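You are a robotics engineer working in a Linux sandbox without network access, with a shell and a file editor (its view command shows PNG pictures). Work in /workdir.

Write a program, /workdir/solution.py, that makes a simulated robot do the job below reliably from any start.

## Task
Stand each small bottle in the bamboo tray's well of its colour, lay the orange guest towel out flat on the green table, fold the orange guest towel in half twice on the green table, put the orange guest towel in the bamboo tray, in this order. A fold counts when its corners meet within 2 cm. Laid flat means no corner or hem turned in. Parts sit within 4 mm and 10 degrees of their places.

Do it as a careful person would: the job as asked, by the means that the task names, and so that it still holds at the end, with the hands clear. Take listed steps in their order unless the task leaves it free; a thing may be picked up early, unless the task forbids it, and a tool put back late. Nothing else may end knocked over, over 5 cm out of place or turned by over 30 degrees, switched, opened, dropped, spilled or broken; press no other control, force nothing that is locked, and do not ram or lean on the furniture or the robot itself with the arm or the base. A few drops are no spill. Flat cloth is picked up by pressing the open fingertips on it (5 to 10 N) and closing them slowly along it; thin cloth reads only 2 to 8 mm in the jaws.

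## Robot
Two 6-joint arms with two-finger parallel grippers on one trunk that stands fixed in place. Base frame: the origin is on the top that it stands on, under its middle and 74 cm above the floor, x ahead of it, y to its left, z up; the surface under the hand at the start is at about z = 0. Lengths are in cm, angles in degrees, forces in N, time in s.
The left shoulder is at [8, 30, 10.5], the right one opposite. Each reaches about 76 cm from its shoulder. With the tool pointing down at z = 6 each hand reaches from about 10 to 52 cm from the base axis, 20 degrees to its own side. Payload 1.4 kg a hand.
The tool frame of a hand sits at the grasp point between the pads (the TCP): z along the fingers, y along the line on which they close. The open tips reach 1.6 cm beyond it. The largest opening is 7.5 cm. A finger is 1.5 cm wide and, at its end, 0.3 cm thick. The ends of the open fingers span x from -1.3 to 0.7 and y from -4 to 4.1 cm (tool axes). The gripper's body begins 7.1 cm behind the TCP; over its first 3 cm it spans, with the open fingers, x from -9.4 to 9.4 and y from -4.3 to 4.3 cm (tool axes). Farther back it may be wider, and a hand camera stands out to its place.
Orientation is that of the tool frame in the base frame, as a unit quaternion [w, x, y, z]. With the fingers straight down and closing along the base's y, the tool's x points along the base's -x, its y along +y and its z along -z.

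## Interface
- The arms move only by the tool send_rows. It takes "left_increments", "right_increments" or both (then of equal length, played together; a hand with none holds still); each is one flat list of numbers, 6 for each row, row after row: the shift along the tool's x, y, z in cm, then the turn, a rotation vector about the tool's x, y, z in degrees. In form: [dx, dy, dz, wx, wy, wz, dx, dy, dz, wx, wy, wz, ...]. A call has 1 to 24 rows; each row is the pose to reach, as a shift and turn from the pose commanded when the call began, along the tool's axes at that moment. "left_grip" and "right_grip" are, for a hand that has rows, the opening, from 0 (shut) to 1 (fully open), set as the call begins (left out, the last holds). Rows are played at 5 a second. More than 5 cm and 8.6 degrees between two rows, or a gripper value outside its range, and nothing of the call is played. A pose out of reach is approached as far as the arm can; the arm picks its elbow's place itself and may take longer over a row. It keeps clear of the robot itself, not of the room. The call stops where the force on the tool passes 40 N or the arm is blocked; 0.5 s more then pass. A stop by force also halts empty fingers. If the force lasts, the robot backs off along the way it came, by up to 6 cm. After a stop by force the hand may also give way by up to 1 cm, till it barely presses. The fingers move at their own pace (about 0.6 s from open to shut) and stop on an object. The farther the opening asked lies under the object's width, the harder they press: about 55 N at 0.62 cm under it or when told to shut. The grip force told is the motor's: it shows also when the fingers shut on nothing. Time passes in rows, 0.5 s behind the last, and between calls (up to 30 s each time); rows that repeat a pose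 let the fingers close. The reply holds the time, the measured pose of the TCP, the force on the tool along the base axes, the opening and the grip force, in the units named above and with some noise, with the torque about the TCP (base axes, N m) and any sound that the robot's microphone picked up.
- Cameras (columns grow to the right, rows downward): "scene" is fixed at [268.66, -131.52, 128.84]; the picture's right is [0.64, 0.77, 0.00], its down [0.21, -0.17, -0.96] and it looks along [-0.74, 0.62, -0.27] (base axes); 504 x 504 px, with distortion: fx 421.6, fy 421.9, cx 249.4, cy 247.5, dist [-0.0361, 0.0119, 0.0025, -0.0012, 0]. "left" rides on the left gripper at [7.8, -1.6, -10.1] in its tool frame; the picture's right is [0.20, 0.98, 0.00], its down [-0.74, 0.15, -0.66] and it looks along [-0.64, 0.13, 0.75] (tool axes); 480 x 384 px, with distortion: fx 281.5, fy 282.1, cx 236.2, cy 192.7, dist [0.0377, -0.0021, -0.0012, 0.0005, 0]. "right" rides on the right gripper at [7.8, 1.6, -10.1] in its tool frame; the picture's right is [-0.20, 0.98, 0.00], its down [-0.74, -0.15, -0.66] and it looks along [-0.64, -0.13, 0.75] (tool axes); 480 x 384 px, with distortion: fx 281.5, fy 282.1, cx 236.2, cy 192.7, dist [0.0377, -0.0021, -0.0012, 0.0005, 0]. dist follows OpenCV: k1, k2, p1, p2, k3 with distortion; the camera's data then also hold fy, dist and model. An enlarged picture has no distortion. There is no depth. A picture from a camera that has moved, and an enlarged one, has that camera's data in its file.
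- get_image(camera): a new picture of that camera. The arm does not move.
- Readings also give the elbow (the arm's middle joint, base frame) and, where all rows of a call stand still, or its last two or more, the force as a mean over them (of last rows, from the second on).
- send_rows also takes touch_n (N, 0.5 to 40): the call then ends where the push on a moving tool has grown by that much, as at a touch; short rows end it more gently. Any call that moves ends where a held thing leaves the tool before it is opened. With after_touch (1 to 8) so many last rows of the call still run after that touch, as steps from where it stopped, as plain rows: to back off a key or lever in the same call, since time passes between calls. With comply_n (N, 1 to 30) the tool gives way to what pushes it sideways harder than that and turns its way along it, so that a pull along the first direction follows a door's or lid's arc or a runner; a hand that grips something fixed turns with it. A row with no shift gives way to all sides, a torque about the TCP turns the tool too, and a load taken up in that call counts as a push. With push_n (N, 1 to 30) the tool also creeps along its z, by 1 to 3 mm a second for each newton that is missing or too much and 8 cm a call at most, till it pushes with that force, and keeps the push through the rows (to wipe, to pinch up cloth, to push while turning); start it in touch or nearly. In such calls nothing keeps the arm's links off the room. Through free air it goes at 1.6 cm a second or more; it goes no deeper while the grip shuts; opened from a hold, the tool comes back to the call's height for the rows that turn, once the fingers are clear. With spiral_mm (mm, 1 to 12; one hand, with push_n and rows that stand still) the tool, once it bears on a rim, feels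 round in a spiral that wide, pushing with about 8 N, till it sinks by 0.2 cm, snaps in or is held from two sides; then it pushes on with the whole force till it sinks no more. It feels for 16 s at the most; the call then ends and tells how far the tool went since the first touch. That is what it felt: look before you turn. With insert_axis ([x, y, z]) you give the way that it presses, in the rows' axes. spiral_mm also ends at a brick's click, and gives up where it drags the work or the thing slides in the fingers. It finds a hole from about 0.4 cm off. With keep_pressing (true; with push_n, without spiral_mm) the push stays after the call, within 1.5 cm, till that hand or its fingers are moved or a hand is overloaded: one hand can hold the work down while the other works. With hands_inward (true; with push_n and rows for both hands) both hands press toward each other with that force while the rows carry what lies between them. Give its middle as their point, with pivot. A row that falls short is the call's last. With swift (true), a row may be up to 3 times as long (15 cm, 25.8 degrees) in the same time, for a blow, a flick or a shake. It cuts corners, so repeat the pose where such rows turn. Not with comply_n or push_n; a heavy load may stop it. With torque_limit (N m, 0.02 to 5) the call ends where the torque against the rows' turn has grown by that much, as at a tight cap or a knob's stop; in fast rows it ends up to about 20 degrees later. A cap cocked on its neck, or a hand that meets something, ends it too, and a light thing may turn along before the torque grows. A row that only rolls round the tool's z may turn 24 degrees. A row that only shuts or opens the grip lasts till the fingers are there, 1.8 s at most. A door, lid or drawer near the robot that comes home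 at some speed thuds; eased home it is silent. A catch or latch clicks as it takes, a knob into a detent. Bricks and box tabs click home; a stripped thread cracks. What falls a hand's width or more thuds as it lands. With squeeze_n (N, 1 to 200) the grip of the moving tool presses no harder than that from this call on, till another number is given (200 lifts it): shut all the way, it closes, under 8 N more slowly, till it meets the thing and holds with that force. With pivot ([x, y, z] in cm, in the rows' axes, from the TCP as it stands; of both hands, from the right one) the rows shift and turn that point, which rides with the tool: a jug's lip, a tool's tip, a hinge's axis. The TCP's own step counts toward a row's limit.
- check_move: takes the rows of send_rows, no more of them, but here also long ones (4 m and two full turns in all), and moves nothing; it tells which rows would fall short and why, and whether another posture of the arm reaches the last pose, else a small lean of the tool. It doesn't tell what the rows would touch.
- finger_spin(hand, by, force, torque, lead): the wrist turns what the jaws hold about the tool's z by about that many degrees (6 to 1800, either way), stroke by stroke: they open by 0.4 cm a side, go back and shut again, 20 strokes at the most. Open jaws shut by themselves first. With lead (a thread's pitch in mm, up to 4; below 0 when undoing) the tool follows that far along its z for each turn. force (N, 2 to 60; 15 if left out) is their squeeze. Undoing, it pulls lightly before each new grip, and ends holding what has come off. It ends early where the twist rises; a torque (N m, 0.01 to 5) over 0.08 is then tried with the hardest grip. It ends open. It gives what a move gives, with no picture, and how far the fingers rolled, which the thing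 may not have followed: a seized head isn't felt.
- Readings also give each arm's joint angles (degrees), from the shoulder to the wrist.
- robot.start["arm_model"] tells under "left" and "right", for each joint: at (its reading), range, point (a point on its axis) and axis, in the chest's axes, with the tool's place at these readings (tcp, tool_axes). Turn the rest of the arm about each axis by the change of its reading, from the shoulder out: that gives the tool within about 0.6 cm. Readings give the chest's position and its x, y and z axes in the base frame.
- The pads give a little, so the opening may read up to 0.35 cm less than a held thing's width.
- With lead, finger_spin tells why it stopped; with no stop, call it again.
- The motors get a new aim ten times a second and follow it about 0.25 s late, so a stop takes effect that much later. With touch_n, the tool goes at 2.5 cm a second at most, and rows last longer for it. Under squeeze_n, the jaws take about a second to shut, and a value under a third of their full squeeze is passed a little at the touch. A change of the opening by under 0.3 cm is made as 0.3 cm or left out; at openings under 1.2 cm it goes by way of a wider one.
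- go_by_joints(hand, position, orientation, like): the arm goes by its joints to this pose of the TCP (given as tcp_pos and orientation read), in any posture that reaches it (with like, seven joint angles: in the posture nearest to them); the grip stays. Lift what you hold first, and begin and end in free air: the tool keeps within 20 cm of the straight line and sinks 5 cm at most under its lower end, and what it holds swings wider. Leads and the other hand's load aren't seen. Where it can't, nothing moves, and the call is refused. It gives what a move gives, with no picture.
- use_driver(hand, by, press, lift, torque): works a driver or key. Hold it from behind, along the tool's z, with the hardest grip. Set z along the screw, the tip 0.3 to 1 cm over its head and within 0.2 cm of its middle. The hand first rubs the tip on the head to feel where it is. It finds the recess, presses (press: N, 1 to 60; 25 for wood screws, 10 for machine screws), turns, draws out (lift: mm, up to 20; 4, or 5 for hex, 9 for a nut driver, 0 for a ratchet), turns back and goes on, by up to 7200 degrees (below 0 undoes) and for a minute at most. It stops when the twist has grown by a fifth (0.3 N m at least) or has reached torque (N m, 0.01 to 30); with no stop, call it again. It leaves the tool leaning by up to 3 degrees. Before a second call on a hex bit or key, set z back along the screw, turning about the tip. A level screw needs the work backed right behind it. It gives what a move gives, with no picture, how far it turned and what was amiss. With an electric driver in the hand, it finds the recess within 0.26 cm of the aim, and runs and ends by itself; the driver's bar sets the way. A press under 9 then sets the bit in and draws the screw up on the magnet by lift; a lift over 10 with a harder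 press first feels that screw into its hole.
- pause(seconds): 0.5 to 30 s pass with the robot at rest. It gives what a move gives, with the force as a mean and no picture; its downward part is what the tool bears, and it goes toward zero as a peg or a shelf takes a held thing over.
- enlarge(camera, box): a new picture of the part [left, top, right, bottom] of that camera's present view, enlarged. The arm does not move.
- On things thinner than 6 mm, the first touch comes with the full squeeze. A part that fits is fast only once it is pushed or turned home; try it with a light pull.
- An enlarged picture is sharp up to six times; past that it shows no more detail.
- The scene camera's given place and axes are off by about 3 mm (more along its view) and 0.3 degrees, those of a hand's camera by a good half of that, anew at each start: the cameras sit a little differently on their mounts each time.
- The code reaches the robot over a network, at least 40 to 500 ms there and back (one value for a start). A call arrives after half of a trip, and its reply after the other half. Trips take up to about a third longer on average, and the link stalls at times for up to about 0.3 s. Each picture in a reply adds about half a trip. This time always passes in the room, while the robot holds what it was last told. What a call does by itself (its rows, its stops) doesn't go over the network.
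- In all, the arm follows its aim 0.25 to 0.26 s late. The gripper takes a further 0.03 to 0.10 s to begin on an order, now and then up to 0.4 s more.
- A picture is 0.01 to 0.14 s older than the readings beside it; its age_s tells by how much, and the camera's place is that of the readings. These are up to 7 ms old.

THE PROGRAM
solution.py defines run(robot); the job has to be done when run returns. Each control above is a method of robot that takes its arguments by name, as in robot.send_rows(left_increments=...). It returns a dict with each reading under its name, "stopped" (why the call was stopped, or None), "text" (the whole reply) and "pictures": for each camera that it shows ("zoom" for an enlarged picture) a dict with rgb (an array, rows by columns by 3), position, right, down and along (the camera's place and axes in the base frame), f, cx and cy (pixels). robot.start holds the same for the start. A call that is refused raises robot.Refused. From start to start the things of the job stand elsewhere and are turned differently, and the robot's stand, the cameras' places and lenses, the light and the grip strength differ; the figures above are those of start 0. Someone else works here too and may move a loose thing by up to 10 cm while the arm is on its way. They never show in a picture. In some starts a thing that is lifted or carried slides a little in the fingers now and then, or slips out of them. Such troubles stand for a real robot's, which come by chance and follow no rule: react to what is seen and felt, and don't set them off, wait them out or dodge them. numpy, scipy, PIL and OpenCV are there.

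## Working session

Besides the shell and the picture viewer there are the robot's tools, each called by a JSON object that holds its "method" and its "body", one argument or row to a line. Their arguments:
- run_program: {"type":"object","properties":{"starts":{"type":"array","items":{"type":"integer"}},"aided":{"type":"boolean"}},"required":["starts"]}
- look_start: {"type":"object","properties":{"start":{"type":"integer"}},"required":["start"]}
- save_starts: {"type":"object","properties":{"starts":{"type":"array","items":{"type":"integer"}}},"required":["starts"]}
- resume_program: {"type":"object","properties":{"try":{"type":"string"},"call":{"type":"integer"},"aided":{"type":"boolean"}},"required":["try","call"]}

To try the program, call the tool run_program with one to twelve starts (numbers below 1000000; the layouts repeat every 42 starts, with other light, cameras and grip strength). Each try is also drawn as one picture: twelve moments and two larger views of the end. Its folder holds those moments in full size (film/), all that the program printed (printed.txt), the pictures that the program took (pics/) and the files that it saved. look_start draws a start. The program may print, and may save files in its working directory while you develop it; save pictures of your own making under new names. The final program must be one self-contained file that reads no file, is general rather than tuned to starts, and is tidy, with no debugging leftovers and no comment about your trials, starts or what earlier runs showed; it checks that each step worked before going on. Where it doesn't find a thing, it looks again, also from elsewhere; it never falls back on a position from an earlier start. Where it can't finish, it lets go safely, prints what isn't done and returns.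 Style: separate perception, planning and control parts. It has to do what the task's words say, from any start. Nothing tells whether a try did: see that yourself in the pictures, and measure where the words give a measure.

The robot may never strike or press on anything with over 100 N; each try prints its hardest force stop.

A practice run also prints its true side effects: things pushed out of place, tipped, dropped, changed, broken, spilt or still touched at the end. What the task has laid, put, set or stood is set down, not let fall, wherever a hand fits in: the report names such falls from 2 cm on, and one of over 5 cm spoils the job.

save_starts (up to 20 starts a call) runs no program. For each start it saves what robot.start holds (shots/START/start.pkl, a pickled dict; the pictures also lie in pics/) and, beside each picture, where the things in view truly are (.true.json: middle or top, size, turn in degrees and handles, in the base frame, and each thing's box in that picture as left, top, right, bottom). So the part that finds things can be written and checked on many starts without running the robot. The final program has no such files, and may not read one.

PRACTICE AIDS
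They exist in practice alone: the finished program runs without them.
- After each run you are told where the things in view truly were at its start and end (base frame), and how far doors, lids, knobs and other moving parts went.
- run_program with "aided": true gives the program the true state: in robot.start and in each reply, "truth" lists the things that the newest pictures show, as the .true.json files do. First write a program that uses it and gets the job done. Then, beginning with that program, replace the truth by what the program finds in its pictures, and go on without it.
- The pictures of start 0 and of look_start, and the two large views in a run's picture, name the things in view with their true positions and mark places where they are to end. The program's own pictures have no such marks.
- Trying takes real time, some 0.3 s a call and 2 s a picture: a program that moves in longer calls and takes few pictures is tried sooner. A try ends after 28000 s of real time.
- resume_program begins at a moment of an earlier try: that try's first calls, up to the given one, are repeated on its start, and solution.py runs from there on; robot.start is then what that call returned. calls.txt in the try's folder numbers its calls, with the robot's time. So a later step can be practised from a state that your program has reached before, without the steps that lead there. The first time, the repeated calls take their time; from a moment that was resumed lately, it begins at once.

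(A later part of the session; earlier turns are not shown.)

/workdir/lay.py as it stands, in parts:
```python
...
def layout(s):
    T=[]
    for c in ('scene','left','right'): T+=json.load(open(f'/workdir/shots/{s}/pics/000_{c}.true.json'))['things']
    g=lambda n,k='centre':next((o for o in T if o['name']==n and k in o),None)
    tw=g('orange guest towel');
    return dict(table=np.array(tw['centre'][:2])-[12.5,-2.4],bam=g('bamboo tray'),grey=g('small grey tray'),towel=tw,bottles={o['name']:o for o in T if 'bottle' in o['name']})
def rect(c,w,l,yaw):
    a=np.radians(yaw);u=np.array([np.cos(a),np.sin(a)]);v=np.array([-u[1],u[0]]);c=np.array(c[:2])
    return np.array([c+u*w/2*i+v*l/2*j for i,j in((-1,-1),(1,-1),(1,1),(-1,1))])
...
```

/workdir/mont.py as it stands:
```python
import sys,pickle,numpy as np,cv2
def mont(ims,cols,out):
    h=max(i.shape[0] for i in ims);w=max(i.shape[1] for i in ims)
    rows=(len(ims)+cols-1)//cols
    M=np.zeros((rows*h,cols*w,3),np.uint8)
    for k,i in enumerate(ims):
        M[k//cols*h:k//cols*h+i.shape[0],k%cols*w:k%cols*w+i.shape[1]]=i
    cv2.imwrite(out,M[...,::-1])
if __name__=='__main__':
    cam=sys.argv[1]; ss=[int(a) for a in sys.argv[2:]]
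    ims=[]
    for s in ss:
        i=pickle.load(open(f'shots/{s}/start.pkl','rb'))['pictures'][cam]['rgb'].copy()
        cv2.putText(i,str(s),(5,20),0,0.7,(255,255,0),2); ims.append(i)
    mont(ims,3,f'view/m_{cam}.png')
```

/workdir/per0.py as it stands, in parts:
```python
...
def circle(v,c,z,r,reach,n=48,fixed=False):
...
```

View /workdir/view/m.png

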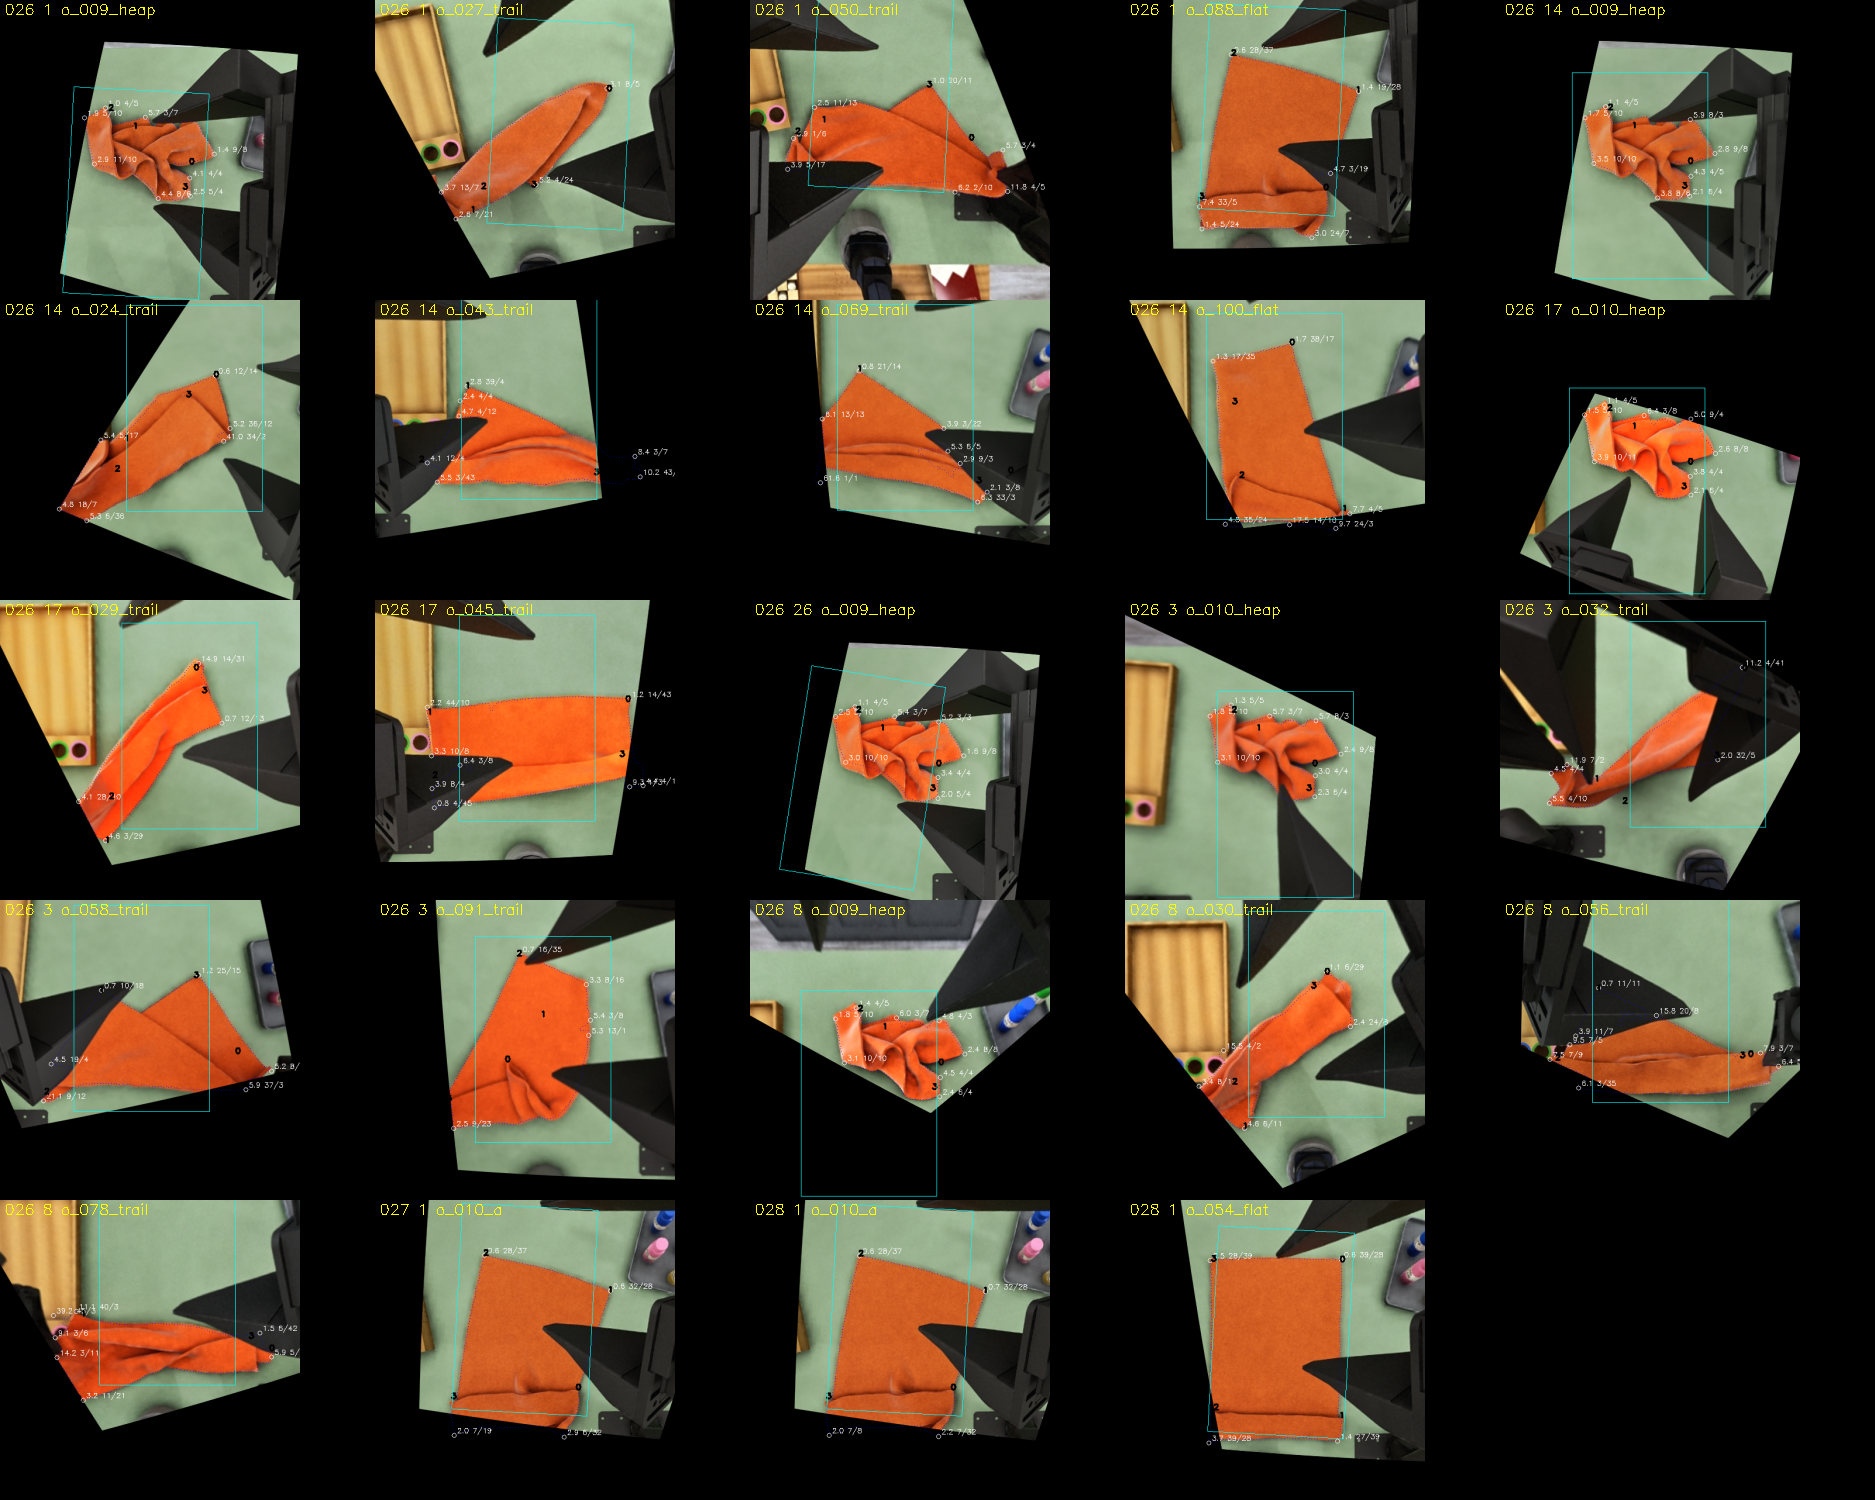

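```bash
cd /workdir && cat > lay2.py <<'E'
from lay import *
from mont import mont
ims=[]
for s in range(42):
    L=layout(s);k=3
    px=lambda P:np.round(np.c_[(60-np.array(P)[:,1])*k,(68-np.array(P)[:,0])*k]).astype(np.int32)
    im=np.full((int(74*k),int(120*k),3),40,np.uint8)
    cv2.fillPoly(im,[px(rect(L['table'],69,119,0))],(139,174,150))
    for o,col in((L['bam'],(60,140,200)),(L['grey'],(90,90,90))):
        if o: cv2.fillPoly(im,[px(rect(o['centre'],*o['size'][:2],o['yaw']))],col)
    for y in(30,-30): cv2.fillPoly(im,[px(rect((6,y),7,20,0))],(0,0,0))
    cv2.circle(im,tuple(px([[0,0]])[0]),int(4.5*k),(0,0,0),-1)
    cv2.polylines(im,[px(rect(L['towel']['centre'],*L['towel']['size'][:2],L['towel']['yaw']))],True,(0,60,255),1)
    cv2.polylines(im,[px(rect((36,0),43.5,27.6,0))],True,(255,255,255),1)
    cv2.putText(im,f'{s}',(2,14),0,.6,(255,255,255),1);ims.append(im[...,::-1])
mont([cv2.resize(i,None,fx=.75,fy=.75,interpolation=cv2.INTER_AREA) for i in ims],6,'view/m.png')
E
python3 lay2.py
```

```text
Traceback (most recent call last):
  File "/workdir/lay2.py", line 13, in <module>
    cv2.polylines(im,[px(rect(L['towel']['centre'],*L['towel']['size'][:2],L['towel']['yaw']))],True,(0,60,255),1)
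                                                    ~~~~~~~~~~^^^^^^^^
KeyError: 'size'
```

View /workdir/view/m.png

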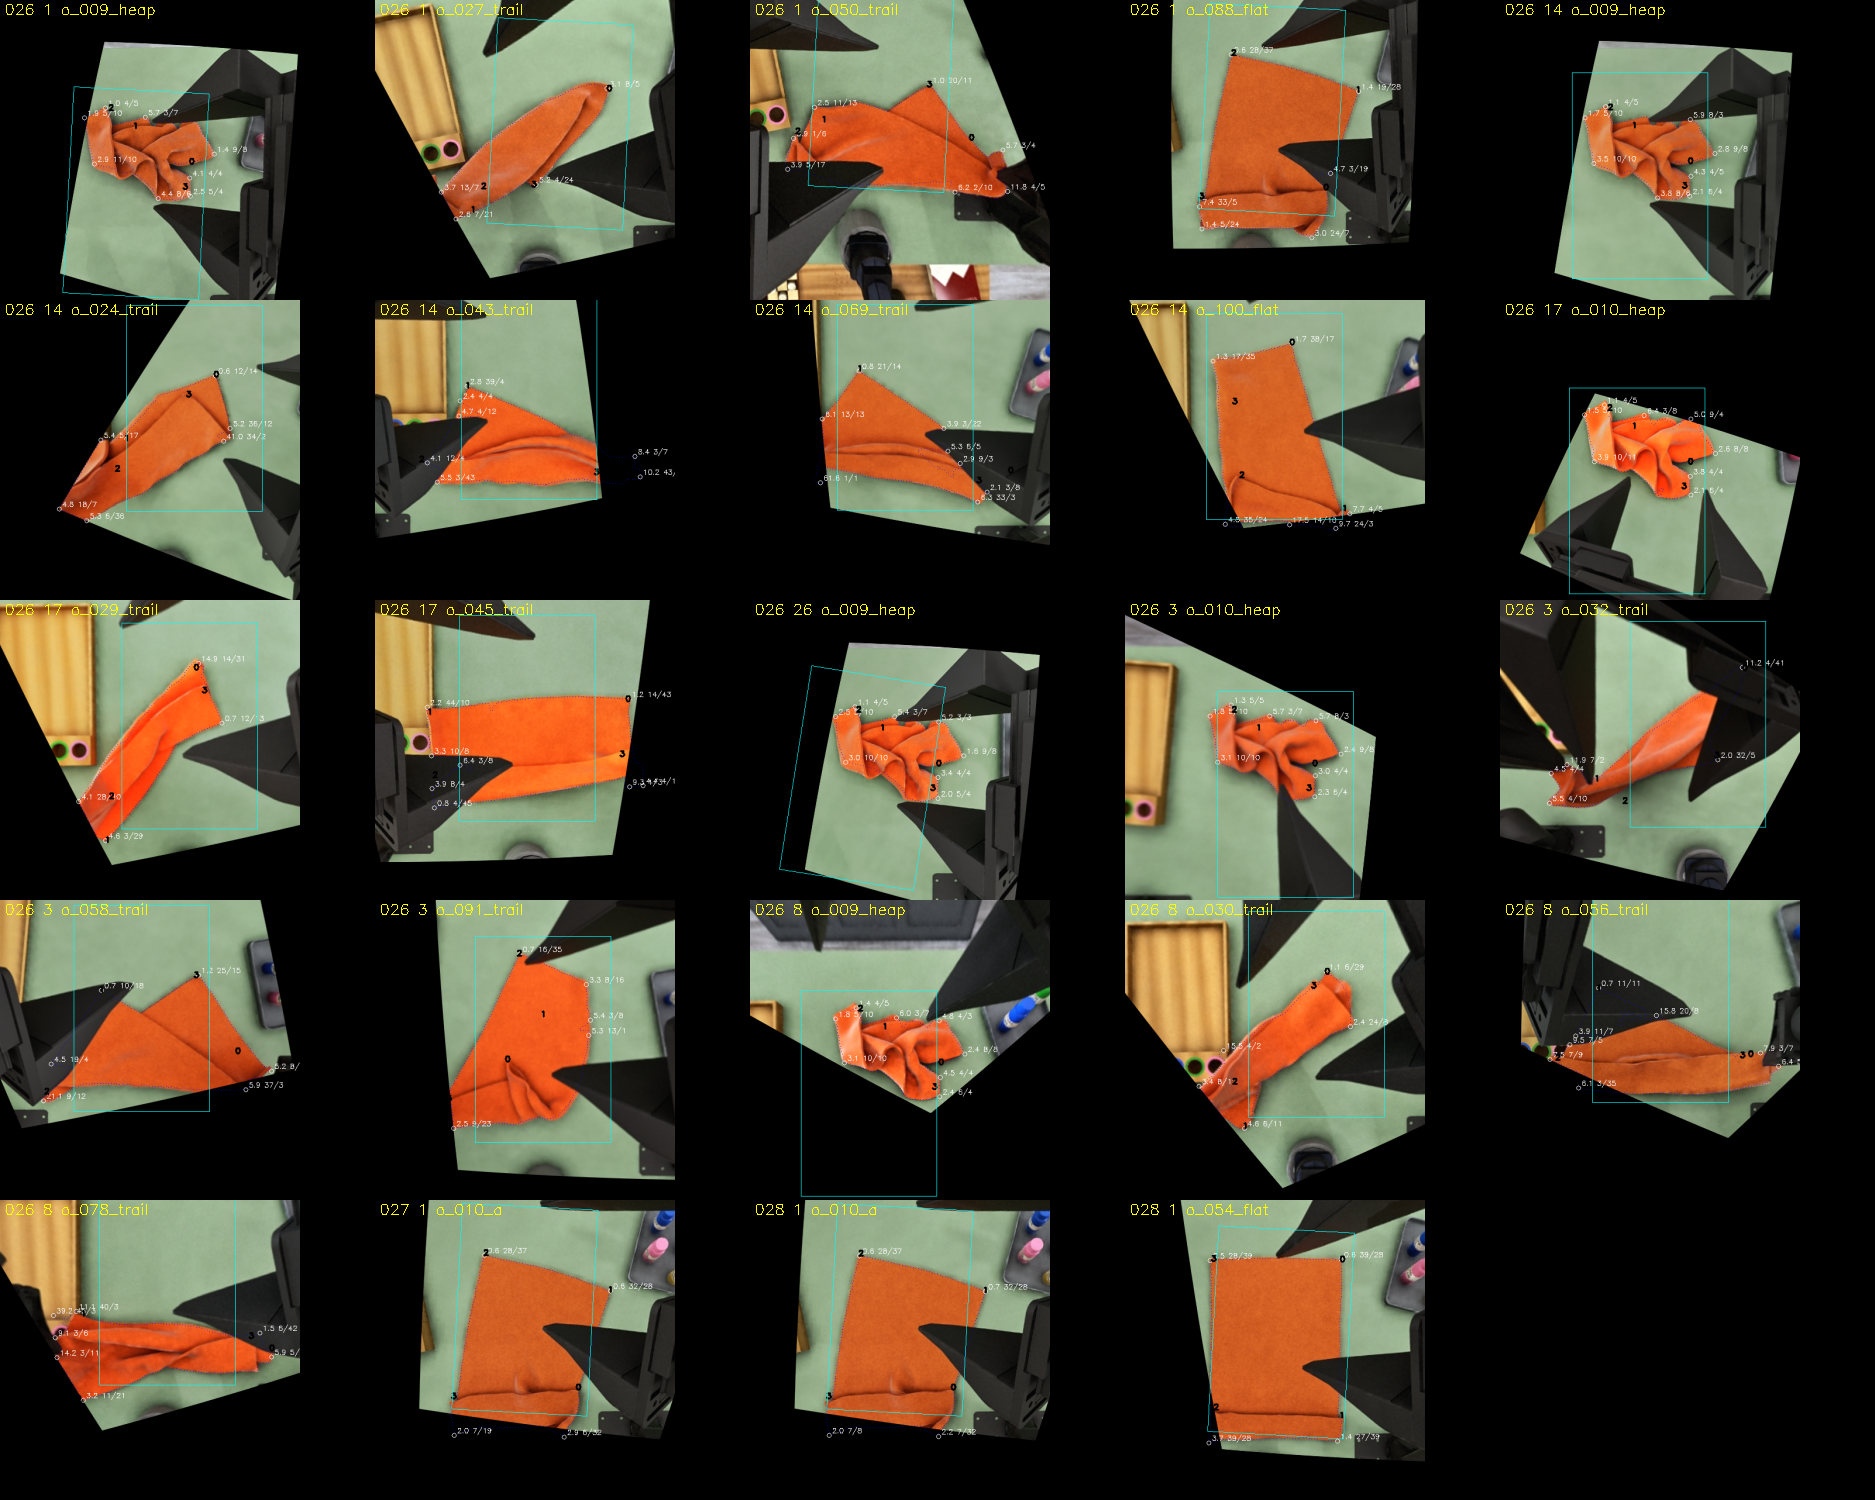

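```bash
cd /workdir && sed -i "s/rect(L\['towel'\]\['centre'\],\*L\['towel'\]\['size'\]\[:2\],L\['towel'\]\['yaw'\])/rect(L['towel']['centre'],18,26,0)/" lay2.py && python3 lay2.py && python3 -c "
from lay import *
print(layout(1)['towel']);print(layout(1)['bam'])"
```

```text
{'name': 'orange guest towel', 'centre': [40.5, -7.4, 2.0], 'corners': [[41.4, 4.9, 1.0], [30.3, -14.5, 0.5], [39.6, -21.0, 0.7], [49.2, 0.9, 2.8]], 'top_z': 6.8, 'own_corners': [[37.7, -16.3, 0.3], [45.3, -4.3, 0.3], [49.2, 0.9, 2.8], [32.4, -15.0, 0.3]], 'lies_open': 0.27, 'box': [204, 310, 247, 336]}
{'name': 'bamboo tray', 'centre': [37.5, 28.3, 1.3], 'size': [21.0, 33.6, 2.6], 'yaw': 102.0, 'tilt': 0, 'foot_top_z': [0.0, 2.6], 'box': [236, 279, 291, 317]}
```

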